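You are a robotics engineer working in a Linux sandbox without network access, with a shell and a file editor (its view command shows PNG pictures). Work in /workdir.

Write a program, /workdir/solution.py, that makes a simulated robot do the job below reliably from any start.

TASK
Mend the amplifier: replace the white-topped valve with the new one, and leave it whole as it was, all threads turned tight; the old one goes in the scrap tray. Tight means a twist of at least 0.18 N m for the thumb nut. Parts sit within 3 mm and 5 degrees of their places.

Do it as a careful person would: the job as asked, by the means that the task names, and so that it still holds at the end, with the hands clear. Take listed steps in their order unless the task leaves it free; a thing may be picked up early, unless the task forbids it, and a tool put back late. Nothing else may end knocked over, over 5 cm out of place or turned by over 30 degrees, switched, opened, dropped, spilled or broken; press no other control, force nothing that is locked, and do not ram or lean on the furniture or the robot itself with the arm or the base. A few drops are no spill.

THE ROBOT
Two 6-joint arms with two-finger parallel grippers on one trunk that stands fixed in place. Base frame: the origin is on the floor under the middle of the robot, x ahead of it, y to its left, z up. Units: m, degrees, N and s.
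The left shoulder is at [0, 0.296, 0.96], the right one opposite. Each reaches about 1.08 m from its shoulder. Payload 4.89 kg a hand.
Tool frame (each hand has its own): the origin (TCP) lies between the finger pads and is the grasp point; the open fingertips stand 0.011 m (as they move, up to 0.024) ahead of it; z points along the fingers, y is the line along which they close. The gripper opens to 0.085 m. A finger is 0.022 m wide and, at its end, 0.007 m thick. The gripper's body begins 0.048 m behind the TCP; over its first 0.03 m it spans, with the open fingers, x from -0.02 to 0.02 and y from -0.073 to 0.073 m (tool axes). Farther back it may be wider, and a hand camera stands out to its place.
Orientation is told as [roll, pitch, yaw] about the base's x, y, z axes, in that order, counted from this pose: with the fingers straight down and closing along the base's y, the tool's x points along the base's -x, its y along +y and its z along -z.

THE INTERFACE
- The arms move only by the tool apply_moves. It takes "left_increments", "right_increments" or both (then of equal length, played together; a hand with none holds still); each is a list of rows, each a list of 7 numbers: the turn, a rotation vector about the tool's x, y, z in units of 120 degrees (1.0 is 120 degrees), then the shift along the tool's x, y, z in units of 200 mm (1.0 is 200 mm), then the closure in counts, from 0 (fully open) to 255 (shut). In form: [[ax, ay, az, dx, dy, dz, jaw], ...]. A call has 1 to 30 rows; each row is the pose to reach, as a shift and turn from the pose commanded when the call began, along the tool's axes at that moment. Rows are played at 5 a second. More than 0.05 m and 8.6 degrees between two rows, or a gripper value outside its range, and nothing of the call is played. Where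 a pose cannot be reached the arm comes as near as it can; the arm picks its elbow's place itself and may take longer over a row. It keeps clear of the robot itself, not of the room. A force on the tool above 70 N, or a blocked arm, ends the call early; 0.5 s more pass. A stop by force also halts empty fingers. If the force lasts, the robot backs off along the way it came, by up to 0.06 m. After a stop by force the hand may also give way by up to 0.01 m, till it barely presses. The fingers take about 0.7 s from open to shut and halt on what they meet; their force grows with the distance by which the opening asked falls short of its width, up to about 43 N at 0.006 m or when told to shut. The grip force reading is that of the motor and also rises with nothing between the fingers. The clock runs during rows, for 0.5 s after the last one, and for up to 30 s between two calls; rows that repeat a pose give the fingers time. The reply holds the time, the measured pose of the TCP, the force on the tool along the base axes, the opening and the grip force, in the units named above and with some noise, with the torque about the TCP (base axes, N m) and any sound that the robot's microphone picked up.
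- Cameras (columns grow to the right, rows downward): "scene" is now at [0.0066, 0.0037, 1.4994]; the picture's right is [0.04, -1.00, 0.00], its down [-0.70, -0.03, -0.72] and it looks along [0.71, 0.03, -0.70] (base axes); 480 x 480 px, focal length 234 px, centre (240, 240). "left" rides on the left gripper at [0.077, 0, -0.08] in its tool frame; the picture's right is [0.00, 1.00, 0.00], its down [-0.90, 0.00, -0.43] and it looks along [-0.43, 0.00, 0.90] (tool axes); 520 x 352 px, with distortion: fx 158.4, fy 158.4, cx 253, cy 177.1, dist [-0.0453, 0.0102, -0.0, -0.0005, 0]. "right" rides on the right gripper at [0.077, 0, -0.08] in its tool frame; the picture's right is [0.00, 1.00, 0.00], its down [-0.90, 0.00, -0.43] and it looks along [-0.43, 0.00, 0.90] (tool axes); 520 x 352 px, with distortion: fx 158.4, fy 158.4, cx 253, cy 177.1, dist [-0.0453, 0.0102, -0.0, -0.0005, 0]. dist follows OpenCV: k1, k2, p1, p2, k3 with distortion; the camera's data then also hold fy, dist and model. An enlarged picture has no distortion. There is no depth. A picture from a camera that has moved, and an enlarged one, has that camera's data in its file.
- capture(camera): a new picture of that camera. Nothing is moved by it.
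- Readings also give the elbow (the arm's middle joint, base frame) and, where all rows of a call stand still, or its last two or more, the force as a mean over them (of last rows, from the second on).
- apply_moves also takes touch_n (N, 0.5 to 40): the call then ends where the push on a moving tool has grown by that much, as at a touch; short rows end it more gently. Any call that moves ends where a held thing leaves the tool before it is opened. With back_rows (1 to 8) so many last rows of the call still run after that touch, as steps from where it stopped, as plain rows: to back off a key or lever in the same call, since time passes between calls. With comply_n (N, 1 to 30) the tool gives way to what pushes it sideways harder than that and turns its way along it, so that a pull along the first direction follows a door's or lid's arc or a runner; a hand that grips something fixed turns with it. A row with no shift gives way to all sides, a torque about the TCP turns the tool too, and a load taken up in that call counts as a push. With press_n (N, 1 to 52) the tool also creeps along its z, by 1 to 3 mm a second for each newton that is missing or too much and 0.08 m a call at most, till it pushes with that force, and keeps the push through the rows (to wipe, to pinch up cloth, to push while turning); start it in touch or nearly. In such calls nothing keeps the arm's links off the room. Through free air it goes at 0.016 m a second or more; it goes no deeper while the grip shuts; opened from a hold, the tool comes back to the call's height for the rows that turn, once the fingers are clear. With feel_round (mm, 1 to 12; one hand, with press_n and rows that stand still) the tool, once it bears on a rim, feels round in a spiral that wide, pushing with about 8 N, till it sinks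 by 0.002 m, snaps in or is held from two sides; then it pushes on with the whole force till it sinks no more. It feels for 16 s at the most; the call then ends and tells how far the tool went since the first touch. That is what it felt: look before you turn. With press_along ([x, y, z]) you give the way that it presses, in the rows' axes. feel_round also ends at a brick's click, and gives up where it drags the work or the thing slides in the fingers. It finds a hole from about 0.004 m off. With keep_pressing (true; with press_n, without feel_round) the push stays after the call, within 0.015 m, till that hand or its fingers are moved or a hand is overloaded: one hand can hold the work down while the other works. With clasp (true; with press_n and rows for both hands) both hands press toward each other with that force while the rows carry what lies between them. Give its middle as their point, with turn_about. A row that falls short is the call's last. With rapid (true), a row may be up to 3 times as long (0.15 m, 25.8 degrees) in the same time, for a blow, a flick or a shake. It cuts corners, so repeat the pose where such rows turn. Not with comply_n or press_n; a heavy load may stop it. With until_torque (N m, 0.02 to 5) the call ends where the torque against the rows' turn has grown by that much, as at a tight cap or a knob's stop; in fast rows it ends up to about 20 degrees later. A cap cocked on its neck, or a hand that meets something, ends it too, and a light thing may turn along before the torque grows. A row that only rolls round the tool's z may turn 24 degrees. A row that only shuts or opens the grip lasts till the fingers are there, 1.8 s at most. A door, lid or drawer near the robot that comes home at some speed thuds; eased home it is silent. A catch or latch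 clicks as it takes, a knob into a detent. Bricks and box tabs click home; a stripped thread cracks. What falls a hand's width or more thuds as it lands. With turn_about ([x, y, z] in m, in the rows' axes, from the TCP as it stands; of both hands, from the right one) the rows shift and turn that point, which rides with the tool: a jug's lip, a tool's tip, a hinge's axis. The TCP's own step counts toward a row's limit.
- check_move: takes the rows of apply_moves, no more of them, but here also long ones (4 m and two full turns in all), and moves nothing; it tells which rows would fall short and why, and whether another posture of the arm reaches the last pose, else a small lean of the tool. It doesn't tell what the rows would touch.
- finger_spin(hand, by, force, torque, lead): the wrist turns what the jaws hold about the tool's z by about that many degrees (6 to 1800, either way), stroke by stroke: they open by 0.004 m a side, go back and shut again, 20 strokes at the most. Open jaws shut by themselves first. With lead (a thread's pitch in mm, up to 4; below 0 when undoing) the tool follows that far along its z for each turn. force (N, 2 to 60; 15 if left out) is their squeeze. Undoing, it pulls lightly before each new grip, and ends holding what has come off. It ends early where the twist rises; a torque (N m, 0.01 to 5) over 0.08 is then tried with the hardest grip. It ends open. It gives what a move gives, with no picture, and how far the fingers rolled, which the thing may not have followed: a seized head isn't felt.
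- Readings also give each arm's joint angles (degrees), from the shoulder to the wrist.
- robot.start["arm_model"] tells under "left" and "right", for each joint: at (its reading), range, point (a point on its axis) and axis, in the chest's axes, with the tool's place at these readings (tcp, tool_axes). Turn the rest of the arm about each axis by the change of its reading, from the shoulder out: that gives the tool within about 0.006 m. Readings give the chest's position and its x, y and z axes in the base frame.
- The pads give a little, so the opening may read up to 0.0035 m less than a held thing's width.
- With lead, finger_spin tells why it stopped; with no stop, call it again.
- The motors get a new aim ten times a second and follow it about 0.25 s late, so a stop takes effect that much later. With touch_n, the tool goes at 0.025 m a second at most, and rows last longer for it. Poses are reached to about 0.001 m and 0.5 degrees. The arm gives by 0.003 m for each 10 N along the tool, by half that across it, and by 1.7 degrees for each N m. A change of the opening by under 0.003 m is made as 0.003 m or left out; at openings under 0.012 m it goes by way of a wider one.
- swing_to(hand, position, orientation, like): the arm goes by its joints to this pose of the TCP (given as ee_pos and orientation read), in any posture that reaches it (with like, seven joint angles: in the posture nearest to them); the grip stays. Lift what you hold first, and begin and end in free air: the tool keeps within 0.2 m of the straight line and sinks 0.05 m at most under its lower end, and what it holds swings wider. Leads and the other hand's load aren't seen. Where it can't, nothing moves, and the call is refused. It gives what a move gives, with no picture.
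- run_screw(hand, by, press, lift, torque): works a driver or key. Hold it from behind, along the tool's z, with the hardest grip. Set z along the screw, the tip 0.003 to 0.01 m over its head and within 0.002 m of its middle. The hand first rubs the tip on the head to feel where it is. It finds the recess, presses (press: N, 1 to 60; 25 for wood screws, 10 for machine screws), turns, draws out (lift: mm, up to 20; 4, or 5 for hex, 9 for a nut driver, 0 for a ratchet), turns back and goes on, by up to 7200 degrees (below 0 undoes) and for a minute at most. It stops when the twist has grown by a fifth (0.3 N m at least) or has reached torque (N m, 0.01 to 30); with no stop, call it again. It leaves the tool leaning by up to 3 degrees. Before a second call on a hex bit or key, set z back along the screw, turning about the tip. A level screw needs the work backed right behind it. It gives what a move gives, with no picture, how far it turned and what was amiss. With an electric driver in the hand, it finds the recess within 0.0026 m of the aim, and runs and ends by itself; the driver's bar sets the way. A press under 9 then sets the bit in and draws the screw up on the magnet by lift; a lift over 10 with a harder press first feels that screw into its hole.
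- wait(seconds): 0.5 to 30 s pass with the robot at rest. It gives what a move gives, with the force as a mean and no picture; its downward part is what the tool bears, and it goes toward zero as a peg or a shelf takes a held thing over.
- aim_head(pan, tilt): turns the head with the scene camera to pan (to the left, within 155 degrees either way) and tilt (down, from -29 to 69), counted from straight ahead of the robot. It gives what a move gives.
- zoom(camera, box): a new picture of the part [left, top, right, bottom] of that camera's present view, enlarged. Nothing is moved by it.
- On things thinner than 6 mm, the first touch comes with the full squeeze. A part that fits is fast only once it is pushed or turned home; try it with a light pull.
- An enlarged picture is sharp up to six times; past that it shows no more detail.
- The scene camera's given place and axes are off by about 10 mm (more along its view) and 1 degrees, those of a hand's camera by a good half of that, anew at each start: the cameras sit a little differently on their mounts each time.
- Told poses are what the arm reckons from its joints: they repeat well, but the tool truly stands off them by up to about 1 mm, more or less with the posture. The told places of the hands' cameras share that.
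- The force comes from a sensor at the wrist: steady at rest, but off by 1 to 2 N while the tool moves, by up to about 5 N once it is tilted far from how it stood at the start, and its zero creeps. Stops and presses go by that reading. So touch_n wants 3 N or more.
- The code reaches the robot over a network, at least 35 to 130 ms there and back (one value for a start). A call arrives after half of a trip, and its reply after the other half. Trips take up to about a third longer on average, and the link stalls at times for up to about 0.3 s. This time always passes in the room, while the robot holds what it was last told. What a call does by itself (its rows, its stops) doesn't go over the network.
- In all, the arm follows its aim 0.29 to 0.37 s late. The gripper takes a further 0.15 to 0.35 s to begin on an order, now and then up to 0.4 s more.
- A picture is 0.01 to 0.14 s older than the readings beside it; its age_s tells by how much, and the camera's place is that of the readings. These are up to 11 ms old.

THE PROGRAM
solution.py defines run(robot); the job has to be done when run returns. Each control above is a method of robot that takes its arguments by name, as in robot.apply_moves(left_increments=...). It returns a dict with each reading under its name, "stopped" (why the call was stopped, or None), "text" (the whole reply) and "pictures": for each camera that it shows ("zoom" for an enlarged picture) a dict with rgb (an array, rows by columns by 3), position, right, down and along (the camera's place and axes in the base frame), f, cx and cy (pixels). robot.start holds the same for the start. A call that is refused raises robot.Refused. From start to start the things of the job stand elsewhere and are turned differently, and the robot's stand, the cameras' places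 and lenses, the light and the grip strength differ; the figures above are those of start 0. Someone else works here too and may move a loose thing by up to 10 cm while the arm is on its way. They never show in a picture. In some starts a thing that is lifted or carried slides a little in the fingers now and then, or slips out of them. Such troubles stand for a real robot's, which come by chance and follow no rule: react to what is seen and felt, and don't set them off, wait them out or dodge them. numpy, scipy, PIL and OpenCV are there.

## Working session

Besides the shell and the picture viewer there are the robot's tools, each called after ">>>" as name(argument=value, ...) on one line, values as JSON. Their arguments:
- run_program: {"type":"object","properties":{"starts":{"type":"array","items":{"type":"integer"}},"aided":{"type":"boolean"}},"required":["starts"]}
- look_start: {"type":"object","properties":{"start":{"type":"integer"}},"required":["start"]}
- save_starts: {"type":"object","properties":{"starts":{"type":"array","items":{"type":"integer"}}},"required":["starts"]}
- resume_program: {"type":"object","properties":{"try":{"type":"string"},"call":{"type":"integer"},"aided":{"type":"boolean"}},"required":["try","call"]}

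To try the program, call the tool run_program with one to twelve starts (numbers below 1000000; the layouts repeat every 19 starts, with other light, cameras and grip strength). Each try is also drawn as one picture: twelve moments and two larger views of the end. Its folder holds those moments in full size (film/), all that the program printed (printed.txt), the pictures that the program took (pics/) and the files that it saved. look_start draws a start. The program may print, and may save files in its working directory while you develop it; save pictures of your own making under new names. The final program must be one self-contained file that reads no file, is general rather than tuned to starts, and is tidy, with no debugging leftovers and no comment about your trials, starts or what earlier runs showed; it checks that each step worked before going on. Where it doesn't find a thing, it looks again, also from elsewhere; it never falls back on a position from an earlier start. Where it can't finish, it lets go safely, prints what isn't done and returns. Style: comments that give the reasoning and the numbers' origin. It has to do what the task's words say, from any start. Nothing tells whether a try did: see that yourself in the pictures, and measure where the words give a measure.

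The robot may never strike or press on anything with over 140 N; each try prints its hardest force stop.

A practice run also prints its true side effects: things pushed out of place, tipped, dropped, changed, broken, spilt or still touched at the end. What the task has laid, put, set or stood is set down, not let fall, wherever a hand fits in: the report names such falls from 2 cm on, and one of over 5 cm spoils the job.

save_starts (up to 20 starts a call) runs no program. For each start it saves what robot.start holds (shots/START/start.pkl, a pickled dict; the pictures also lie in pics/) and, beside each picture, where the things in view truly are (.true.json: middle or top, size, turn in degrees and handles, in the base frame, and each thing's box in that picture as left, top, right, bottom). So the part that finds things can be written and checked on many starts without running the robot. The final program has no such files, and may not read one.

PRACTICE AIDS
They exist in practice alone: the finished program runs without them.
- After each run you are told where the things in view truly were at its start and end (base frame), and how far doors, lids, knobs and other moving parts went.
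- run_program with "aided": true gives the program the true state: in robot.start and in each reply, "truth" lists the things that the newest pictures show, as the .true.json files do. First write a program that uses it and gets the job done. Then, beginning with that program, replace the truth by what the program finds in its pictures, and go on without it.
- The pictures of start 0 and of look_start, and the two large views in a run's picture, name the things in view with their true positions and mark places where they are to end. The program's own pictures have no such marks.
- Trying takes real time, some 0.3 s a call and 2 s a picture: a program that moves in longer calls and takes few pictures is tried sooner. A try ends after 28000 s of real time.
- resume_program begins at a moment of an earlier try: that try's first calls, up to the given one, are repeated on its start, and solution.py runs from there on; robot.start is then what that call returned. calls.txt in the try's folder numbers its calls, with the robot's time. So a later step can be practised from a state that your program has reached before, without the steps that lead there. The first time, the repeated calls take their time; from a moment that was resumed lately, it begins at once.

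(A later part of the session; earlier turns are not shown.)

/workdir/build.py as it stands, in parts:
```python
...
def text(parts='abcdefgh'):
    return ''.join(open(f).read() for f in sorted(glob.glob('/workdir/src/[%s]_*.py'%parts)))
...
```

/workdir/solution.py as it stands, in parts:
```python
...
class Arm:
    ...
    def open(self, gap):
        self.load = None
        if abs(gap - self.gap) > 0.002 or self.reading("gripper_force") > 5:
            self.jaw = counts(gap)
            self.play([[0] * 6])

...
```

>>> run_program(starts=[312,313,314,315,316,317,318,322,327,335,336,330])

```text
start 312: the program ran to its end; ended at 452 s after 226 calls; force stops 0; side effects: none; picture: runs/067_start312/film.png
truly, at the start (base frame, m): guitar amplifier middle [0.691, -0.035, 0.926], turned -102.0 degrees; valve cage middle [0.67, -0.03, 0.948], turned -102.0 degrees; brown output valve middle [0.661, -0.073, 0.934], turned -102.0 degrees; new valve middle [0.692, 0.156, 0.904], turned -81.0 degrees; thumb nut middle [0.67, -0.03, 0.998], turned -102.0 degrees; white-topped valve middle [0.679, 0.012, 0.937], turned -102.0 degrees; scrap top [0.78, 0.294, 0.854], turned -96.0 degrees; valve holder middle [0.692, 0.156, 0.861], turned -81.0 degrees; scrap tray middle [0.78, 0.294, 0.865], turned -96.0 degrees
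truly, at the end (base frame, m): guitar amplifier middle [0.691, -0.035, 0.926], turned -102.0 degrees; valve cage middle [0.67, -0.031, 0.948], turned -102.0 degrees; brown output valve middle [0.661, -0.073, 0.934], turned -102.0 degrees; new valve middle [0.679, 0.012, 0.937], turned -102.0 degrees; thumb nut middle [0.67, -0.031, 0.998], turned -134.0 degrees; white-topped valve middle [0.782, 0.295, 0.87], turned 73.0 degrees; scrap top [0.78, 0.294, 0.854], turned -96.0 degrees
truly, parts that move: tuner power key slides from 0 (shut) to 2 (open) mm: -0 at the start, -0 to -0 on the way, -0 at the end; d string tuning key turns from -3600 (shut) to 1080 (open) degrees: 0 at the start, 0 to 0 on the way, 0 at the end; a string tuning key turns from -3600 (shut) to 1080 (open) degrees: 0 at the start, 0 to 0 on the way, 0 at the end; low e string tuning key turns from -3600 (shut) to 1080 (open) degrees: 0 at the start, 0 to 0 on the way, 0 at the end
The amplifier is mended.

start 313: the program ran to its end; ended at 434 s after 220 calls; force stops 0; side effects: none; picture: runs/067_start313/film.png
truly, at the start (base frame, m): guitar amplifier middle [0.696, -0.061, 0.926], turned -73.0 degrees; valve cage middle [0.676, -0.067, 0.948], turned -73.0 degrees; brown output valve middle [0.689, -0.108, 0.934], turned -73.0 degrees; new valve middle [0.632, 0.154, 0.904], turned -106.0 degrees; thumb nut middle [0.676, -0.067, 0.998], turned -73.0 degrees; white-topped valve middle [0.664, -0.026, 0.937], turned -73.0 degrees; scrap top [0.728, 0.298, 0.854], turned -109.0 degrees; valve holder middle [0.632, 0.154, 0.861], turned -106.0 degrees; scrap tray middle [0.728, 0.298, 0.865], turned -109.0 degrees
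truly, at the end (base frame, m): guitar amplifier middle [0.696, -0.061, 0.926], turned -73.0 degrees; valve cage middle [0.676, -0.067, 0.948], turned -73.0 degrees; brown output valve middle [0.689, -0.108, 0.934], turned -73.0 degrees; new valve middle [0.663, -0.026, 0.937], turned -73.0 degrees; thumb nut middle [0.676, -0.067, 0.998], turned -62.0 degrees; white-topped valve middle [0.723, 0.299, 0.87], turned 70.0 degrees; scrap top [0.728, 0.298, 0.854], turned -109.0 degrees
truly, parts that move: tuner power key slides from 0 (shut) to 2 (open) mm: -0 at the start, -0 to -0 on the way, -0 at the end; d string tuning key turns from -3600 (shut) to 1080 (open) degrees: 0 at the start, 0 to 0 on the way, 0 at the end; a string tuning key turns from -3600 (shut) to 1080 (open) degrees: 0 at the start, 0 to 0 on the way, 0 at the end; low e string tuning key turns from -3600 (shut) to 1080 (open) degrees: 0 at the start, 0 to 0 on the way, 0 at the end
The amplifier is mended.

start 314: the program ran to its end; ended at 454 s after 223 calls; force stops 0; side effects: none; picture: runs/067_start314/film.png
truly, at the start (base frame, m): guitar amplifier middle [0.661, -0.138, 0.926], turned -99.0 degrees; valve cage middle [0.64, -0.134, 0.948], turned -99.0 degrees; brown output valve middle [0.633, -0.177, 0.934], turned -99.0 degrees; new valve middle [0.608, 0.08, 0.904], turned -100.0 degrees; thumb nut middle [0.64, -0.134, 0.998], turned -99.0 degrees; white-topped valve middle [0.647, -0.092, 0.937], turned -99.0 degrees; scrap top [0.671, 0.234, 0.854], turned -96.0 degrees; valve holder middle [0.608, 0.08, 0.861], turned -100.0 degrees
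truly, at the end (base frame, m): guitar amplifier middle [0.661, -0.138, 0.926], turned -99.0 degrees; valve cage middle [0.64, -0.134, 0.948], turned -99.0 degrees; brown output valve middle [0.633, -0.177, 0.934], turned -99.0 degrees; new valve middle [0.647, -0.092, 0.937], turned -99.0 degrees; thumb nut middle [0.64, -0.134, 0.998], turned -135.0 degrees; white-topped valve middle [0.666, 0.237, 0.87], turned 73.0 degrees; scrap top [0.671, 0.234, 0.854], turned -96.0 degrees
truly, parts that move: tuner power key slides from 0 (shut) to 2 (open) mm: -0 at the start, -0 to -0 on the way, -0 at the end; d string tuning key turns from -3600 (shut) to 1080 (open) degrees: 0 at the start, 0 to 0 on the way, 0 at the end; a string tuning key turns from -3600 (shut) to 1080 (open) degrees: 0 at the start, 0 to 0 on the way, 0 at the end
The amplifier is mended.

start 315: the program ran to its end; ended at 490 s after 239 calls; force stops 0; side effects: none; picture: runs/067_start315/film.png
truly, at the start (base frame, m): guitar amplifier middle [0.736, -0.122, 0.926], turned -99.0 degrees; valve cage middle [0.715, -0.118, 0.948], turned -99.0 degrees; brown output valve middle [0.708, -0.161, 0.934], turned -99.0 degrees; new valve middle [0.828, 0.114, 0.904], turned -64.0 degrees; thumb nut middle [0.715, -0.118, 0.998], turned -99.0 degrees; white-topped valve middle [0.722, -0.076, 0.937], turned -99.0 degrees; scrap top [0.821, 0.272, 0.854], turned -57.0 degrees
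truly, at the end (base frame, m): guitar amplifier middle [0.736, -0.122, 0.926], turned -99.0 degrees; valve cage middle [0.716, -0.119, 0.948], turned -99.0 degrees; brown output valve middle [0.709, -0.161, 0.934], turned -99.0 degrees; new valve middle [0.721, -0.076, 0.937], turned -99.0 degrees; thumb nut middle [0.715, -0.118, 0.998], turned -108.0 degrees; white-topped valve middle [0.825, 0.267, 0.87], turned 122.0 degrees; scrap top [0.821, 0.271, 0.854], turned -57.0 degrees
truly, parts that move: tuner power key slides from 0 (shut) to 2 (open) mm: -0 at the start, -0 to -0 on the way, -0 at the end; low e string tuning key turns from -3600 (shut) to 1080 (open) degrees: 0 at the start, 0 to 0 on the way, 0 at the end; a string tuning key turns from -3600 (shut) to 1080 (open) degrees: 0 at the start, 0 to 0 on the way, 0 at the end; d string tuning key turns from -3600 (shut) to 1080 (open) degrees: 0 at the start, 0 to 0 on the way, 0 at the end
The amplifier is mended.

start 316: the program ran to its end; ended at 420 s after 221 calls; force stops 0; side effects: none; picture: runs/067_start316/film.png
truly, at the start (base frame, m): guitar amplifier middle [0.45, -0.125, 0.926], turned -89.0 degrees; valve cage middle [0.429, -0.125, 0.948], turned -89.0 degrees; brown output valve middle [0.43, -0.168, 0.934], turned -89.0 degrees; new valve middle [0.493, 0.102, 0.904], turned -116.0 degrees; thumb nut middle [0.429, -0.125, 0.998], turned -89.0 degrees; white-topped valve middle [0.428, -0.082, 0.937], turned -89.0 degrees; scrap top [0.5, 0.325, 0.854], turned -98.0 degrees; guitar pick middle [0.659, -0.225, 0.857], turned -70.0 degrees; guitar pick middle [0.689, -0.256, 0.857], turned -30.0 degrees; guitar tuner middle [0.7, -0.13, 0.865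], turned -90.0 degrees; valve holder middle [0.493, 0.102, 0.861], turned -116.0 degrees
truly, at the end (base frame, m): guitar amplifier middle [0.45, -0.125, 0.926], turned -89.0 degrees; valve cage middle [0.429, -0.125, 0.948], turned -89.0 degrees; brown output valve middle [0.43, -0.168, 0.934], turned -89.0 degrees; new valve middle [0.428, -0.082, 0.937], turned -89.0 degrees; thumb nut middle [0.429, -0.125, 0.998], turned -134.0 degrees; white-topped valve middle [0.5, 0.327, 0.87], turned -99.0 degrees; scrap top [0.5, 0.325, 0.854], turned -98.0 degrees; scrap tray middle [0.5, 0.325, 0.865], turned -98.0 degrees
truly, parts that move: tuner power key slides from 0 (shut) to 2 (open) mm: -0 at the start, -0 to -0 on the way, -0 at the end; low e string tuning key turns from -3600 (shut) to 1080 (open) degrees: 0 at the start, 0 to 0 on the way, 0 at the end; a string tuning key turns from -3600 (shut) to 1080 (open) degrees: 0 at the start, 0 to 0 on the way, 0 at the end; d string tuning key turns from -3600 (shut) to 1080 (open) degrees: 0 at the start, 0 to 0 on the way, 0 at the end
The amplifier is mended.

start 317: the program ran to its end; ended at 454 s after 218 calls; force stops 0; side effects: none; picture: runs/067_start317/film.png
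truly, at the start (base frame, m): guitar amplifier middle [0.55, -0.242, 0.926], turned -93.0 degrees; valve cage middle [0.53, -0.241, 0.948], turned -93.0 degrees; brown output valve middle [0.527, -0.284, 0.934], turned -93.0 degrees; new valve middle [0.601, 0.086, 0.904], turned -115.0 degrees; thumb nut middle [0.53, -0.241, 0.998], turned -93.0 degrees; white-topped valve middle [0.532, -0.198, 0.937], turned -93.0 degrees; scrap top [0.585, 0.251, 0.854], turned -76.0 degrees; valve holder middle [0.601, 0.086, 0.861], turned -115.0 degrees; guitar pick middle [0.759, -0.325, 0.857], turned -70.0 degrees; guitar pick middle [0.789, -0.356, 0.857], turned -30.0 degrees; scrap tray middle [0.585, 0.251, 0.865], turned -76.0 degrees
truly, at the end (base frame, m): guitar amplifier middle [0.55, -0.242, 0.926], turned -93.0 degrees; valve cage middle [0.53, -0.24, 0.948], turned -93.0 degrees; brown output valve middle [0.527, -0.284, 0.934], turned -93.0 degrees; new valve middle [0.532, -0.198, 0.937], turned -93.0 degrees; thumb nut middle [0.53, -0.241, 0.998], turned -75.0 degrees; white-topped valve middle [0.587, 0.251, 0.87], turned 104.0 degrees; scrap top [0.585, 0.251, 0.854], turned -76.0 degrees; scrap tray middle [0.585, 0.251, 0.865], turned -76.0 degrees
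truly, parts that move: tuner power key slides from 0 (shut) to 2 (open) mm: -0 at the start, -0 to -0 on the way, -0 at the end; low e string tuning key turns from -3600 (shut) to 1080 (open) degrees: 0 at the start, 0 to 0 on the way, 0 at the end; a string tuning key turns from -3600 (shut) to 1080 (open) degrees: 0 at the start, 0 to 0 on the way, 0 at the end; d string tuning key turns from -3600 (shut) to 1080 (open) degrees: 0 at the start, 0 to 0 on the way, 0 at the end
The amplifier is mended.

start 318: the program ran to its end; ended at 458 s after 226 calls; force stops 0; side effects: none; picture: runs/067_start318/film.png
truly, at the start (base frame, m): guitar amplifier middle [0.67, -0.139, 0.926], turned -105.0 degrees; valve cage middle [0.65, -0.134, 0.948], turned -105.0 degrees; brown output valve middle [0.639, -0.175, 0.934], turned -105.0 degrees; new valve middle [0.7, 0.148, 0.904], turned -67.0 degrees; thumb nut middle [0.65, -0.134, 0.998], turned -105.0 degrees; white-topped valve middle [0.661, -0.092, 0.937], turned -105.0 degrees; scrap top [0.702, 0.31, 0.854], turned -107.0 degrees; valve holder middle [0.7, 0.148, 0.861], turned -67.0 degrees; scrap tray middle [0.702, 0.31, 0.865], turned -107.0 degrees
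truly, at the end (base frame, m): guitar amplifier middle [0.67, -0.139, 0.926], turned -105.0 degrees; valve cage middle [0.65, -0.133, 0.948], turned -105.0 degrees; brown output valve middle [0.639, -0.175, 0.934], turned -105.0 degrees; new valve middle [0.661, -0.092, 0.937], turned -105.0 degrees; thumb nut middle [0.65, -0.134, 0.998], turned -134.0 degrees; white-topped valve middle [0.707, 0.309, 0.87], turned 72.0 degrees; scrap top [0.702, 0.31, 0.854], turned -108.0 degrees
truly, parts that move: tuner power key slides from 0 (shut) to 2 (open) mm: -0 at the start, -0 to -0 on the way, -0 at the end; d string tuning key turns from -3600 (shut) to 1080 (open) degrees: 0 at the start, 0 to 0 on the way, 0 at the end; a string tuning key turns from -3600 (shut) to 1080 (open) degrees: 0 at the start, 0 to 0 on the way, 0 at the end; low e string tuning key turns from -3600 (shut) to 1080 (open) degrees: 0 at the start, 0 to 0 on the way, 0 at the end
The amplifier is mended.

start 322: the program ran to its end; ended at 474 s after 239 calls; force stops 0; side effects: none; picture: runs/067_start322/film.png
truly, at the start (base frame, m): guitar amplifier middle [0.496, -0.204, 0.926], turned -75.0 degrees; valve cage middle [0.475, -0.209, 0.948], turned -75.0 degrees; brown output valve middle [0.486, -0.251, 0.934], turned -75.0 degrees; new valve middle [0.403, 0.058, 0.904], turned -82.0 degrees; thumb nut middle [0.475, -0.209, 0.998], turned -75.0 degrees; white-topped valve middle [0.464, -0.167, 0.937], turned -75.0 degrees; scrap top [0.546, 0.202, 0.854], turned -86.0 degrees; valve holder middle [0.403, 0.058, 0.861], turned -82.0 degrees; guitar pick middle [0.659, -0.325, 0.857], turned -70.0 degrees; guitar pick middle [0.69, -0.356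, 0.857], turned -30.0 degrees; guitar tuner middle [0.7, -0.23, 0.865], turned -90.0 degrees
truly, at the end (base frame, m): guitar amplifier middle [0.496, -0.204, 0.926], turned -75.0 degrees; valve cage middle [0.476, -0.208, 0.948], turned -75.0 degrees; brown output valve middle [0.486, -0.251, 0.934], turned -75.0 degrees; new valve middle [0.464, -0.168, 0.937], turned -75.0 degrees; thumb nut middle [0.475, -0.209, 0.998], turned -98.0 degrees; white-topped valve middle [0.547, 0.202, 0.87], turned 94.0 degrees; scrap top [0.546, 0.202, 0.854], turned -86.0 degrees; scrap tray middle [0.546, 0.202, 0.865], turned -86.0 degrees
truly, parts that move: tuner power key slides from 0 (shut) to 2 (open) mm: -0 at the start, -0 to -0 on the way, -0 at the end; a string tuning key turns from -3600 (shut) to 1080 (open) degrees: 0 at the start, 0 to 0 on the way, 0 at the end; d string tuning key turns from -3600 (shut) to 1080 (open) degrees: 0 at the start, 0 to 0 on the way, 0 at the end; low e string tuning key turns from -3600 (shut) to 1080 (open) degrees: 0 at the start, 0 to 0 on the way, 0 at the end
The amplifier is mended.

start 327: the program ran to its end; ended at 429 s after 213 calls; force stops 0; side effects: none; picture: runs/067_start327/film.png
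truly, at the start (base frame, m): guitar amplifier middle [0.65, 0.373, 0.926], turned -49.0 degrees; valve cage middle [0.634, 0.359, 0.948], turned -49.0 degrees; brown output valve middle [0.663, 0.327, 0.934], turned -49.0 degrees; new valve middle [0.497, 0.485, 0.904], turned -47.0 degrees; thumb nut middle [0.634, 0.359, 0.998], turned -49.0 degrees; white-topped valve middle [0.606, 0.392, 0.937], turned -49.0 degrees; scrap top [0.283, 0.646, 0.854], turned -35.0 degrees; valve holder middle [0.497, 0.485, 0.861], turned -47.0 degrees; scrap tray middle [0.283, 0.646, 0.865], turned -35.0 degrees
truly, at the end (base frame, m): guitar amplifier middle [0.65, 0.373, 0.926], turned -49.0 degrees; valve cage middle [0.635, 0.359, 0.948], turned -49.0 degrees; brown output valve middle [0.663, 0.327, 0.934], turned -49.0 degrees; new valve middle [0.606, 0.392, 0.937], turned -49.0 degrees; thumb nut middle [0.634, 0.359, 0.998], turned -70.0 degrees; white-topped valve middle [0.283, 0.646, 0.87], turned -36.0 degrees; scrap top [0.282, 0.647, 0.854], turned -35.0 degrees; valve holder middle [0.497, 0.485, 0.861], turned -47.0 degrees
truly, parts that move: a string tuning key turns from -3600 (shut) to 1080 (open) degrees: 0 at the start, 0 to 0 on the way, 0 at the end; d string tuning key turns from -3600 (shut) to 1080 (open) degrees: 0 at the start, 0 to 0 on the way, 0 at the end; tuner power key slides from 0 (shut) to 2 (open) mm: -0 at the start, -0 to -0 on the way, -0 at the end; low e string tuning key turns from -3600 (shut) to 1080 (open) degrees: 0 at the start, 0 to 0 on the way, 0 at the end
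The amplifier is mended.

start 335: the program ran to its end; ended at 454 s after 230 calls; force stops 0; side effects: none; picture: runs/067_start335/film.png
truly, at the start (base frame, m): guitar amplifier middle [0.45, -0.125, 0.926], turned -89.0 degrees; valve cage middle [0.429, -0.125, 0.948], turned -89.0 degrees; brown output valve middle [0.43, -0.168, 0.934], turned -89.0 degrees; new valve middle [0.493, 0.102, 0.904], turned -116.0 degrees; thumb nut middle [0.429, -0.125, 0.998], turned -89.0 degrees; white-topped valve middle [0.428, -0.082, 0.937], turned -89.0 degrees; scrap top [0.5, 0.325, 0.854], turned -98.0 degrees; scrap tray middle [0.5, 0.325, 0.865], turned -98.0 degrees; valve holder middle [0.493, 0.102, 0.861], turned -116.0 degrees; fret wire box middle [0.74, 0.28, 0.863], turned -93.0 degrees; offcut dish middle [0.705, 0.07, 0.871], turned -90.0 degrees; d string tuning key middle [0.769, 0.169, 0.872], turned to 0.0 degrees (shut -3600.0, open 1080.0); a string tuning key middle [0.769, 0.129, 0.872], turned to 0.0 degrees (shut -3600.0, open 1080.0); low e string tuning key middle [0.769, 0.089, 0.872], turned to 0.0 degrees (shut -3600.0, open 1080.0)
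truly, at the end (base frame, m): guitar amplifier middle [0.45, -0.125, 0.926], turned -89.0 degrees; valve cage middle [0.429, -0.125, 0.948], turned -89.0 degrees; brown output valve middle [0.43, -0.168, 0.934], turned -89.0 degrees; new valve middle [0.428, -0.082, 0.937], turned -89.0 degrees; thumb nut middle [0.429, -0.125, 0.998], turned -120.0 degrees; white-topped valve middle [0.5, 0.325, 0.87], turned -98.0 degrees; scrap top [0.5, 0.325, 0.854], turned -98.0 degrees; scrap tray middle [0.5, 0.325, 0.865], turned -98.0 degrees
truly, parts that move: d string tuning key turns from -3600 (shut) to 1080 (open) degrees: 0 at the start, 0 to 0 on the way, 0 at the end; a string tuning key turns from -3600 (shut) to 1080 (open) degrees: 0 at the start, 0 to 0 on the way, 0 at the end; low e string tuning key turns from -3600 (shut) to 1080 (open) degrees: 0 at the start, 0 to 0 on the way, 0 at the end; tuner power key slides from 0 (shut) to 2 (open) mm: -0 at the start, -0 to -0 on the way, -0 at the end
The amplifier is mended.

start 336: the program ran to its end; ended at 475 s after 246 calls; force stops 0; side effects: none; picture: runs/067_start336/film.png
truly, at the start (base frame, m): guitar amplifier middle [0.551, -0.242, 0.926], turned -93.0 degrees; valve cage middle [0.53, -0.241, 0.948], turned -93.0 degrees; brown output valve middle [0.527, -0.284, 0.934], turned -93.0 degrees; new valve middle [0.601, 0.086, 0.904], turned -115.0 degrees; thumb nut middle [0.53, -0.241, 0.998], turned -93.0 degrees; white-topped valve middle [0.532, -0.198, 0.937], turned -93.0 degrees; scrap top [0.584, 0.251, 0.854], turned -76.0 degrees; valve holder middle [0.601, 0.086, 0.861], turned -115.0 degrees
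truly, at the end (base frame, m): guitar amplifier middle [0.551, -0.242, 0.926], turned -93.0 degrees; valve cage middle [0.53, -0.241, 0.948], turned -93.0 degrees; brown output valve middle [0.527, -0.284, 0.934], turned -93.0 degrees; new valve middle [0.532, -0.198, 0.937], turned -93.0 degrees; thumb nut middle [0.53, -0.241, 0.998], turned -75.0 degrees; white-topped valve middle [0.586, 0.25, 0.87], turned 106.0 degrees; scrap top [0.584, 0.251, 0.854], turned -76.0 degrees; scrap tray middle [0.584, 0.251, 0.865], turned -76.0 degrees
truly, parts that move: tuner power key slides from 0 (shut) to 2 (open) mm: -0 at the start, -0 to -0 on the way, -0 at the end; low e string tuning key turns from -3600 (shut) to 1080 (open) degrees: 0 at the start, 0 to 0 on the way, 0 at the end; a string tuning key turns from -3600 (shut) to 1080 (open) degrees: 0 at the start, 0 to 0 on the way, 0 at the end; d string tuning key turns from -3600 (shut) to 1080 (open) degrees: 0 at the start, 0 to 0 on the way, 0 at the end
The amplifier is mended.

start 330: the program ran to its end; ended at 524 s after 250 calls; force stops 0; side effects: none; picture: runs/067_start330/film.png
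truly, at the start (base frame, m): guitar amplifier middle [0.731, -0.193, 0.926], turned -120.0 degrees; valve cage middle [0.713, -0.182, 0.948], turned -120.0 degrees; brown output valve middle [0.692, -0.219, 0.934], turned -120.0 degrees; new valve middle [0.801, 0.091, 0.904], turned -100.0 degrees; thumb nut middle [0.713, -0.182, 0.998], turned -120.0 degrees; white-topped valve middle [0.735, -0.145, 0.937], turned -120.0 degrees; scrap top [0.762, 0.239, 0.854], turned -63.0 degrees
truly, at the end (base frame, m): guitar amplifier middle [0.731, -0.193, 0.926], turned -120.0 degrees; valve cage middle [0.713, -0.182, 0.948], turned -120.0 degrees; brown output valve middle [0.692, -0.219, 0.934], turned -120.0 degrees; new valve middle [0.734, -0.145, 0.937], turned -120.0 degrees; thumb nut middle [0.713, -0.182, 0.998], turned -136.0 degrees; white-topped valve middle [0.764, 0.24, 0.87], turned 117.0 degrees; scrap top [0.762, 0.239, 0.854], turned -63.0 degrees
truly, parts that move: a string tuning key turns from -3600 (shut) to 1080 (open) degrees: 0 at the start, 0 to 0 on the way, 0 at the end; tuner power key slides from 0 (shut) to 2 (open) mm: -0 at the start, -0 to -0 on the way, -0 at the end; low e string tuning key turns from -3600 (shut) to 1080 (open) degrees: 0 at the start, 0 to 0 on the way, 0 at the end; d string tuning key turns from -3600 (shut) to 1080 (open) degrees: 0 at the start, 0 to 0 on the way, 0 at the end
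The amplifier is mended.
```

```bash
cd /workdir && cmp solution.py final_candidate.py && echo same && wc -l solution.py && python3 -m py_compile solution.py && ls runs | tail -5 && ls runs/067_* | head -30
```

```text
same
1930 solution.py
067_start322
067_start327
067_start330
067_start335
067_start336
runs/067_start312:
calls.txt
film
film.png
pics
printed.txt
solution.py

runs/067_start313:
calls.txt
film
film.png
pics
printed.txt
solution.py

runs/067_start314:
calls.txt
film
film.png
pics
printed.txt
solution.py

runs/067_start315:
calls.txt
film
film.png
pics
printed.txt
```

```bash
cd /workdir && grep -nEi "open\(|np\.load|pickle|imwrite|truth|\.save\(|start [0-9]+|trial|debug" solution.py | head; for d in runs/066_* runs/067_*; do ls -d $d; done | head -40
```

```text
881:    def open(self, gap):
890:        self.open(width - 0.009)
896:        self.open(self.opening)
1135:            arm.open(gap)
1272:        arm.open(SLIM)
1352:        arm.open(0.042)
1366:        arm.open(NUT_WIDTH + 0.011)
1473:        arm.open(SLIM)
1571:        arm.open(NUT_OPEN)
1574:        arm.open(0.014)
runs/066_start300
runs/066_start301
runs/066_start302
runs/066_start303
runs/066_start304
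runs/066_start305
runs/066_start306
runs/066_start307
runs/066_start308
runs/066_start309
runs/066_start310
runs/066_start311
runs/067_start312
runs/067_start313
runs/067_start314
runs/067_start315
runs/067_start316
runs/067_start317
runs/067_start318
runs/067_start322
runs/067_start327
runs/067_start330
runs/067_start335
runs/067_start336
```

```bash
cd /workdir && for d in runs/066_* runs/067_*; do echo "$d calls=$(wc -l < $d/calls.txt) same=$(cmp -s $d/solution.py solution.py && echo y || echo n) printed=$(tr '\n' '|' < $d/printed.txt | cut -c1-200)"; done; echo; head -20 runs/066_start300/calls.txt; echo; grep -il -E "left the|slip|thud|held thing" runs/066_*/calls.txt runs/067_*/calls.txt
```

```text
runs/066_start300 calls=220 same=y printed=The amplifier is mended.|
runs/066_start301 calls=247 same=y printed=The amplifier is mended.|
runs/066_start302 calls=218 same=y printed=The amplifier is mended.|
runs/066_start303 calls=220 same=y printed=The amplifier is mended.|
runs/066_start304 calls=224 same=y printed=The amplifier is mended.|
runs/066_start305 calls=217 same=y printed=The amplifier is mended.|
runs/066_start306 calls=240 same=y printed=The amplifier is mended.|
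runs/066_start307 calls=221 same=y printed=The amplifier is mended.|
runs/066_start308 calls=214 same=y printed=The amplifier is mended.|
runs/066_start309 calls=217 same=y printed=The amplifier is mended.|
runs/066_start310 calls=247 same=y printed=The amplifier is mended.|
runs/066_start311 calls=222 same=y printed=The amplifier is mended.|
runs/067_start312 calls=226 same=y printed=The amplifier is mended.|
runs/067_start313 calls=220 same=y printed=The amplifier is mended.|
runs/067_start314 calls=223 same=y printed=The amplifier is mended.|
runs/067_start315 calls=239 same=y printed=The amplifier is mended.|
runs/067_start316 calls=221 same=y printed=The amplifier is mended.|
runs/067_start317 calls=218 same=y printed=The amplifier is mended.|
runs/067_start318 calls=226 same=y printed=The amplifier is mended.|
runs/067_start322 calls=239 same=y printed=The amplifier is mended.|
runs/067_start327 calls=213 same=y printed=The amplifier is mended.|
runs/067_start330 calls=250 same=y printed=The amplifier is mended.|
runs/067_start335 calls=230 same=y printed=The amplifier is mended.|
runs/067_start336 calls=246 same=y printed=The amplifier is mended.|

1 0.1 s zoom
2 3.5 s zoom
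3 6.0 s apply_moves
4 8.3 s apply_moves
5 9.5 s aim_head
6 9.6 s capture
7 9.8 s zoom
8 13.9 s apply_moves
9 14.1 s zoom
10 17.3 s apply_moves
11 17.4 s zoom
12 23.4 s apply_moves
13 23.5 s zoom
14 27.6 s apply_moves
15 27.7 s zoom
16 28.1 s zoom
17 28.3 s zoom
18 29.6 s zoom
19 29.8 s zoom
20 36.3 s zoom
```

```bash
cd /workdir && python3 - <<'E'
import difflib,re
def load(p):
    L=[l.split() for l in open(p) if l.strip()]
    return [(int(l[0]),l[1],l[3]) for l in L if l[0].isdigit()]
ref=load('runs/066_start300/calls.txt')
for r in ['066_start301','066_start306','066_start310','067_start315','067_start322','067_start330','067_start335','067_start336']:
    c=load(f'runs/{r}/calls.txt')
    sm=difflib.SequenceMatcher(None,[x[2] for x in ref],[x[2] for x in c],autojunk=False)
    print(r, 'spins at', [x[0] for x in c if x[2]=='finger_spin'])
    for t,a,b,d,e in sm.get_opcodes():
        if t!='equal' and (e-d)-(b-a)>=4:
            print('   ref',a,b,'-> calls',d+1,e, ' '.join(x[2][:5] for x in c[d:e]))
print('ref spins',[x[0] for x in ref if x[2]=='finger_spin'])
E
grep -n "^def \|^class \|    def " solution.py | sed -n 60,140p
```

```text
066_start301 spins at [241]
   ref 175 175 -> calls 181 202 apply zoom apply zoom apply zoom apply zoom apply apply zoom apply apply zoom apply apply apply zoom apply apply apply apply
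066_start306 spins at [234]
   ref 0 0 -> calls 1 16 zoom zoom apply apply zoom zoom apply apply aim_h captu zoom zoom apply apply aim_h captu
066_start310 spins at [241]
   ref 163 163 -> calls 166 186 apply zoom apply apply zoom apply apply zoom apply apply zoom apply apply zoom apply zoom apply zoom apply zoom apply
067_start315 spins at [233]
   ref 86 86 -> calls 87 102 zoom apply apply zoom apply zoom apply apply zoom apply apply zoom apply apply apply apply
   ref 213 213 -> calls 228 232 apply apply apply apply apply
067_start322 spins at [233]
   ref 162 162 -> calls 161 181 apply apply zoom apply apply zoom apply apply zoom apply apply zoom apply apply zoom apply zoom apply zoom apply zoom
067_start330 spins at [244]
   ref 151 151 -> calls 152 173 apply zoom apply zoom apply apply zoom apply apply zoom apply apply zoom apply zoom apply apply apply apply apply apply zoom
   ref 162 162 -> calls 185 191 zoom apply zoom apply zoom apply zoom
067_start335 spins at [224]
   ref 140 140 -> calls 140 147 zoom apply apply zoom apply zoom apply zoom
067_start336 spins at [240]
   ref 0 0 -> calls 1 18 zoom zoom apply apply aim_h captu zoom zoom apply apply aim_h captu zoom zoom apply apply aim_h captu
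   ref 18 18 -> calls 39 43 zoom zoom apply aim_h captu
ref spins [214]
438:    def brass(self):
445:    def only_brass(self):
452:    def votes_for_brass(self, points):
459:    def facing_edges(self, shape, pose, most=None):
471:    def facing_spots(self, shape, pose):
478:    def features(self, blur):
489:    def edge_offsets(self, points, normals, reach):
506:def peaks(points, votes, apart, most=6):
515:def search(view, shape, poses, radius, step):
523:    def read(image, points, outside):
553:def judge(view, shape, pose):
558:def locate(view, shape, guess, radius, swing):
561:    def swung(pose, limit, step):
583:def resolve(views, shape, guesses, radius, floor, twin, masks=(), tries=15, detailed=None, plausible=lambda _: True):
589:    def promise(lead):
592:    def finish(pose):
613:def fit(views, shape, pose, freedom, starts=None, calibrate=False, reach=0.002):
622:    def weights(shift, angle):
667:class Trouble(Exception):
671:class Slipped(Exception):
675:def tool_axes(orientation):
679:def orientation_of(tool):
683:def hand_at(point, yaw, lean=0, ahead=0):
690:def drawn_back(tool, distance):
694:def at_height(tool, z):
698:def counts(gap):
703:class Rig:
706:    def __init__(self, robot):
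711:    def call(self, name, **arguments):
720:    def zoom(self, camera, whole, point, radius):
730:    def look(self, point, radius):
733:    def face(self, point):
741:class Arm:
747:    def __init__(self, rig, side):
761:    def reading(self, name):
765:    def tool(self):
769:    def joints(self):
773:    def gap(self):
776:    def look(self, point, radius, screens=()):
783:    def solve(self, tool, joints, spare=0):
802:    def plan(self, targets, step=0.04, angle=8, spare=0):
822:    def reaches(self, *targets):
826:    def play(self, rows, **options):
835:    def go(self, *targets, step=0.04, **options):
858:    def settle(self, target):
865:    def lift(self, height, step=0.01, **options):
868:    def feel_down(self, depth):
872:    def press_down(self, force, rows=10):
881:    def open(self, gap):
887:    def close_on(self, width):
894:    def release(self):
898:    def holds(self, width):
901:    def roll(self, angle, advance=0, step=23.5, **options):
906:    def tighten(self, torque, pitch):
912:    def wind(self, wrist):
948:def hull(gap):
960:def wrist(tool):
967:def knurl_rise(tilt):
973:class Job:
974:    def __init__(self, robot):
980:    def steps(self):
991:    def on_amplifier(self, x=0.0, y=0.0, z=0.0):
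994:    def update_amplifier(self):
997:    def mark(self, pose):
1000:    def recall(self, mark):
1008:    def others(self, name):
1011:    def see(self, arm, name, radius=0.008, swing=3, screens=()):
1020:    def overlook(self, arm, point, yaw):
1029:    def look_round(self, arm, point, radius, name, heights=(TRAVEL,)):
1042:    def look_over_bench(self):
1046:    def changes(self, arm, name, size):
1058:    def find_again(self, arm, name):
1067:    def watch(self, arm, name, **options):
1079:    def in_hand(self, arm, shape, expected, view):
1096:    def travel(self, arm, *targets):
1102:    def rest(self, arm):
1105:    def room_for(self, tool, gap, name=None):
1111:    def can_grasp(self, arm, name, grasp, gap, hover=0.06, room=0.008):
1116:    def best_grasp(self, arm, name, grasps, gap, hover):
1123:    def pick(self, arm, name, grip_of, hover=0.06):
1132:            def grasp():
```

View /workdir/runs/067_start330/film.png

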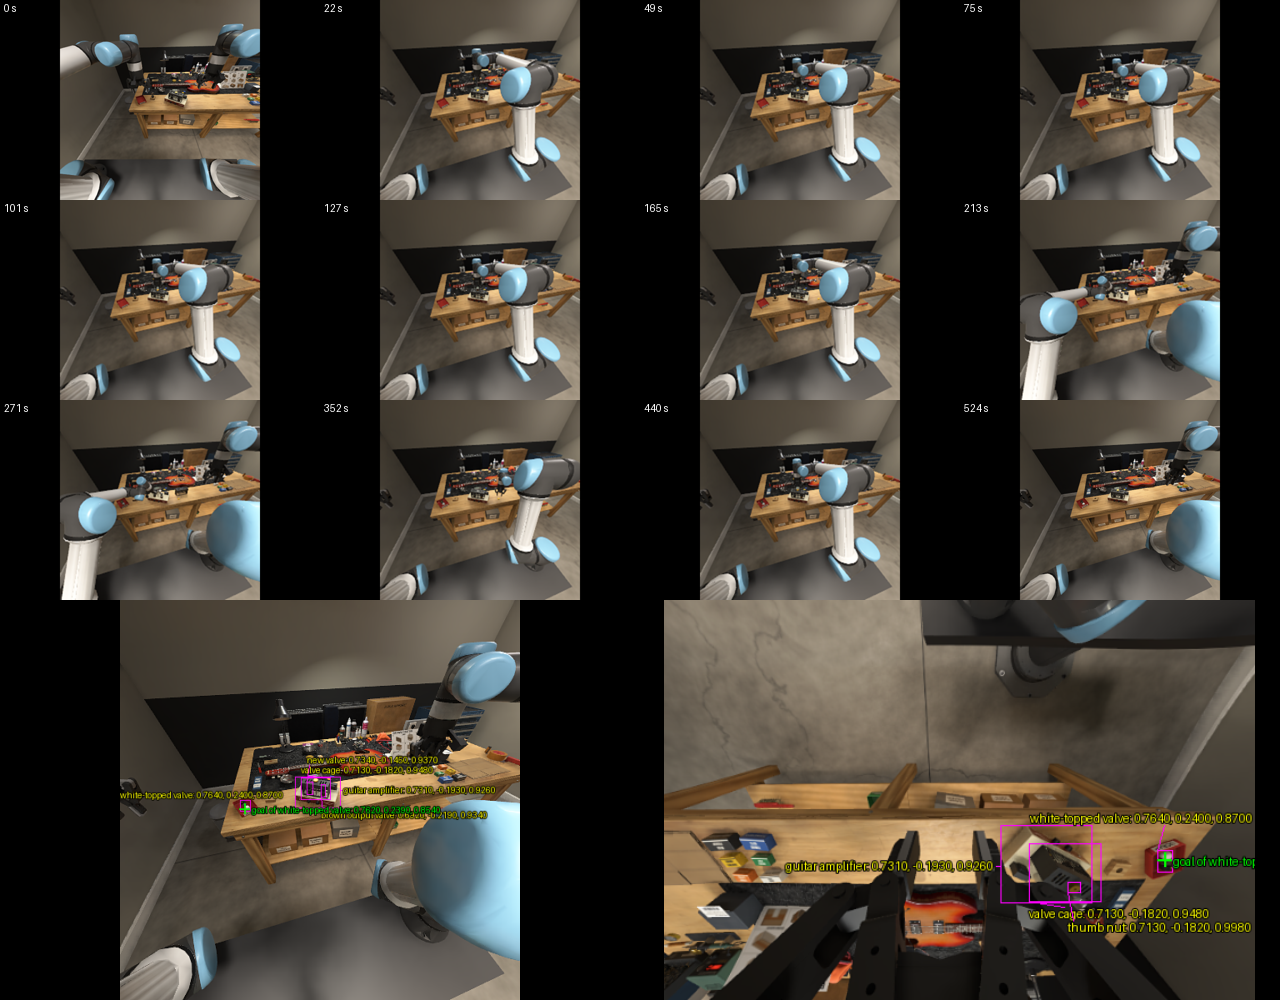

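```bash
cd /workdir && ls runs/066_start301/pics | head -8; python3 - <<'E'
import glob,os,re
from PIL import Image, ImageDraw
rng={'066_start301':(168,206),'066_start310':(158,192),'067_start315':(76,106),'067_start322':(153,186),'067_start330':(146,192),'067_start335':(132,152)}
for r,(a,b) in rng.items():
    calls=[l.split() for l in open(f'runs/{r}/calls.txt') if l.strip()]
    fs=sorted(glob.glob(f'runs/{r}/pics/*.png')+glob.glob(f'runs/{r}/pics/*.jpg'))
    print(r,len(fs),sum(c[3] in('zoom','capture') for c in calls),[os.path.basename(f) for f in fs[-3:]])
E
```

```text
000_left.json
000_left.png
000_right.json
000_right.png
000_scene.json
000_scene.png
001_zoom.json
001_zoom.png
066_start301 57 54 ['227_zoom.png', '230_zoom.png', '235_zoom.png']
066_start310 57 54 ['226_zoom.png', '230_zoom.png', '234_zoom.png']
067_start315 53 50 ['215_zoom.png', '218_zoom.png', '224_zoom.png']
067_start322 56 53 ['222_zoom.png', '225_zoom.png', '231_zoom.png']
067_start330 60 57 ['232_zoom.png', '236_zoom.png', '241_zoom.png']
067_start335 53 50 ['211_zoom.png', '214_zoom.png', '220_zoom.png']
```

```bash
cd /workdir && python3 - <<'E'
import glob,os
from PIL import Image, ImageDraw
rng={'066_start301':(166,208),'066_start310':(155,196),'067_start315':(72,108),'067_start322':(150,190),'067_start330':(138,178),'067_start335':(124,160)}
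S=170
W=Image.new('RGB',(S*12,S*6))
for j,(r,(a,b)) in enumerate(rng.items()):
    fs=[f for f in sorted(glob.glob(f'runs/{r}/pics/*.png')) if a<=int(os.path.basename(f)[:3])<=b][:12]
    for i,f in enumerate(fs):
        im=Image.open(f).convert('RGB').resize((S,S)); ImageDraw.Draw(im).text((2,2),r[-3:]+' '+os.path.basename(f)[:3],fill=(255,255,0))
        W.paste(im,(i*S,j*S))
W.save('/tmp/extra.png')
E
```

```text
(no output)
```

View /tmp/extra.png

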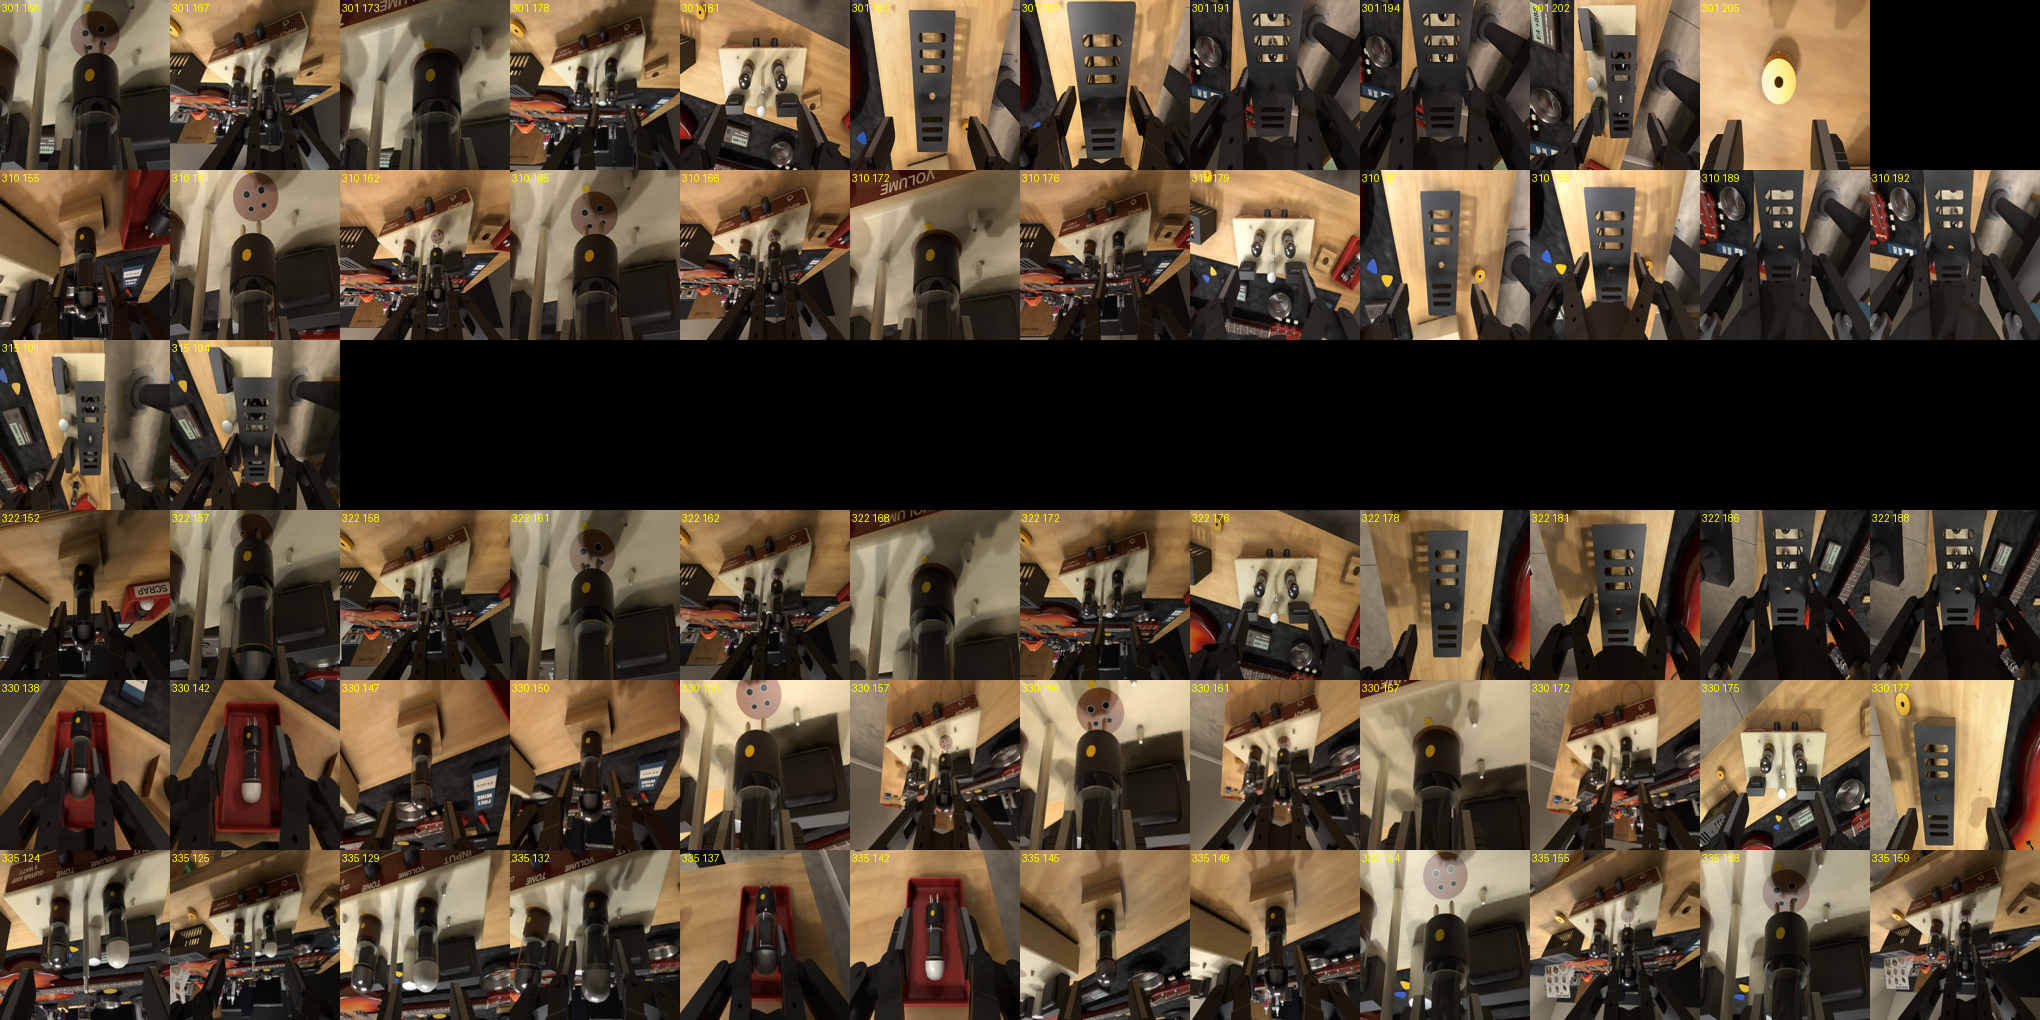

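```bash
cd /workdir && for d in runs/066_* runs/067_*; do echo "${d##*start}: $(ls $d/pics/*.png | xargs -n1 basename | cut -c1-3 | sed 's/^0*//' | tr '\n' ' ')"; done; python3 - <<'E'
import glob,os
from PIL import Image, ImageDraw
runs=['066_start301','066_start306','066_start310','067_start315','067_start322','067_start330','067_start335','067_start336']
S=125
W=Image.new('RGB',(S*16,S*16))
for j,r in enumerate(runs):
    fs=[f for f in sorted(glob.glob(f'runs/{r}/pics/*.png')) if 0<int(os.path.basename(f)[:3])<=125][-32:]
    for i,f in enumerate(fs):
        im=Image.open(f).convert('RGB').resize((S,S)); ImageDraw.Draw(im).text((2,2),r[-3:]+' '+os.path.basename(f)[:3],fill=(255,255,0))
        W.paste(im,((i%16)*S,(2*j+i//16)*S))
W.save('/tmp/extra.png')
E
```

```text
300:    1 2 7 8 10 13 16 18 19 20 21 23 24 29 31 33 102 105 116 118 120 122 123 124 128 131 138 143 148 151 156 157 161 162 168 173 176 179 182 186 190 197 201 204 210 
301:    1 2 7 8 10 13 15 18 19 20 21 23 24 28 31 33 103 107 118 120 122 124 125 126 130 133 140 143 147 152 154 157 162 163 166 167 173 178 181 183 187 191 194 202 205 209 215 217 219 221 224 227 230 235 
302:    1 2 7 8 10 13 16 18 19 20 21 23 24 28 31 33 101 105 116 118 121 123 124 125 128 132 138 143 147 151 156 157 159 160 166 170 174 176 179 184 187 196 199 203 208 
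303:    1 2 7 8 10 13 16 18 19 20 21 23 24 28 31 33 104 108 119 121 124 126 127 128 131 135 142 147 151 155 160 161 163 164 170 174 178 180 183 188 191 199 202 205 211 
304:    1 2 7 8 10 13 16 18 19 20 21 23 24 28 31 33 103 107 118 120 123 125 126 127 130 134 141 145 150 154 159 160 163 164 170 174 178 180 183 188 190 198 201 204 209 
305:    1 2 7 8 10 13 16 18 19 20 21 23 24 28 31 33 101 105 116 118 120 122 123 124 128 131 139 143 148 151 157 158 160 161 166 171 174 176 180 184 187 195 198 202 206 
306:    1 2 6 7 12 13 14 19 20 21 26 27 29 32 34 37 38 40 41 42 43 44 48 51 53 121 124 136 138 140 142 143 144 148 151 157 161 166 168 172 177 178 181 182 189 193 197 199 202 206 208 216 219 222 227 
307:    1 2 6 9 11 14 16 17 20 21 22 23 24 28 31 33 104 107 118 120 122 125 126 127 130 133 141 145 150 153 159 160 163 164 170 175 178 181 184 188 190 198 202 205 211 
308:    1 2 7 8 10 13 16 18 19 20 21 23 24 28 31 33 101 105 115 116 117 120 123 130 134 138 141 147 148 150 151 157 162 165 169 172 176 178 186 190 193 199 
309:    1 2 7 8 10 13 16 18 19 20 21 23 24 28 31 33 103 106 116 118 121 123 124 125 128 132 139 143 148 151 157 158 161 162 168 172 176 178 181 185 187 195 198 201 206 
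310:    1 2 7 8 10 13 16 18 19 20 21 23 24 28 31 33 102 106 117 119 122 123 124 127 130 138 140 145 150 152 155 161 162 165 166 172 176 179 181 185 189 192 201 205 208 211 214 216 218 221 223 226 230 234 
311:    1 2 7 8 10 13 16 18 19 20 21 23 24 28 31 33 102 105 115 117 120 122 123 124 127 131 137 141 146 150 154 155 158 159 166 170 174 176 179 184 186 195 198 201 206 
312:    1 2 7 8 10 13 16 18 19 20 21 23 24 28 31 33 102 105 116 118 121 123 124 125 128 132 138 140 145 150 153 159 160 163 164 170 175 178 180 184 188 190 199 203 206 212 
313:    1 2 7 8 10 13 16 18 19 20 21 23 24 28 31 33 104 107 118 120 123 125 126 127 130 134 141 146 150 154 159 160 164 165 171 176 179 181 185 189 191 199 202 206 211 
314:    1 2 7 8 10 13 16 18 19 20 21 23 24 28 31 33 101 104 114 116 118 120 121 122 126 129 137 141 146 149 154 155 158 159 165 170 173 176 179 182 185 193 197 200 206 
315:    1 2 7 8 10 13 16 18 19 20 21 23 24 28 31 33 101 104 110 113 116 120 123 134 136 138 140 141 142 146 149 156 160 165 168 173 175 177 178 184 188 192 194 197 202 204 211 215 218 224 
316:    1 2 7 8 10 13 16 18 19 20 21 23 24 28 31 33 103 106 116 118 121 123 124 125 128 132 138 142 146 149 155 156 158 159 165 169 172 174 178 182 184 193 197 200 206 
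317:    1 2 7 8 10 13 16 18 19 20 22 23 24 28 31 33 103 106 117 119 121 123 124 126 129 132 139 143 148 151 156 157 160 161 167 172 175 177 181 185 188 196 200 203 209 
318:    1 2 7 8 10 13 16 18 19 20 21 23 24 28 31 33 103 106 116 118 121 123 124 125 128 132 139 141 146 151 154 160 161 163 164 169 174 177 179 183 187 190 199 203 206 212 
322:    1 2 7 8 10 13 16 18 19 20 21 23 24 29 31 33 102 105 116 118 121 123 124 125 128 132 139 144 148 152 157 158 161 162 168 172 176 178 181 186 188 197 200 203 206 210 212 214 216 218 222 225 231 
327:    1 2 7 8 10 13 16 18 19 20 21 23 24 28 31 33 100 104 115 116 117 120 124 130 132 137 140 142 146 151 152 156 157 163 167 170 173 177 181 183 191 194 198 203 
330:    1 2 7 8 10 13 16 18 19 20 21 23 24 29 31 33 103 106 116 118 120 123 124 125 128 131 138 142 147 150 156 157 160 161 167 172 175 177 180 182 185 187 191 194 197 199 207 210 214 220 222 224 227 229 232 236 241 
335:    1 2 7 8 10 13 16 18 19 20 21 23 24 28 31 33 103 106 117 119 121 123 124 125 129 132 137 142 145 149 154 155 158 159 166 169 173 175 177 179 183 185 189 192 196 200 207 211 214 220 
336:    1 2 7 8 9 14 15 16 21 22 23 28 29 31 34 37 39 40 43 44 45 46 47 51 52 53 57 59 61 128 131 142 145 147 149 150 151 154 158 165 167 172 176 180 185 186 190 191 196 200 204 206 209 213 216 225 228 231 237 
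```

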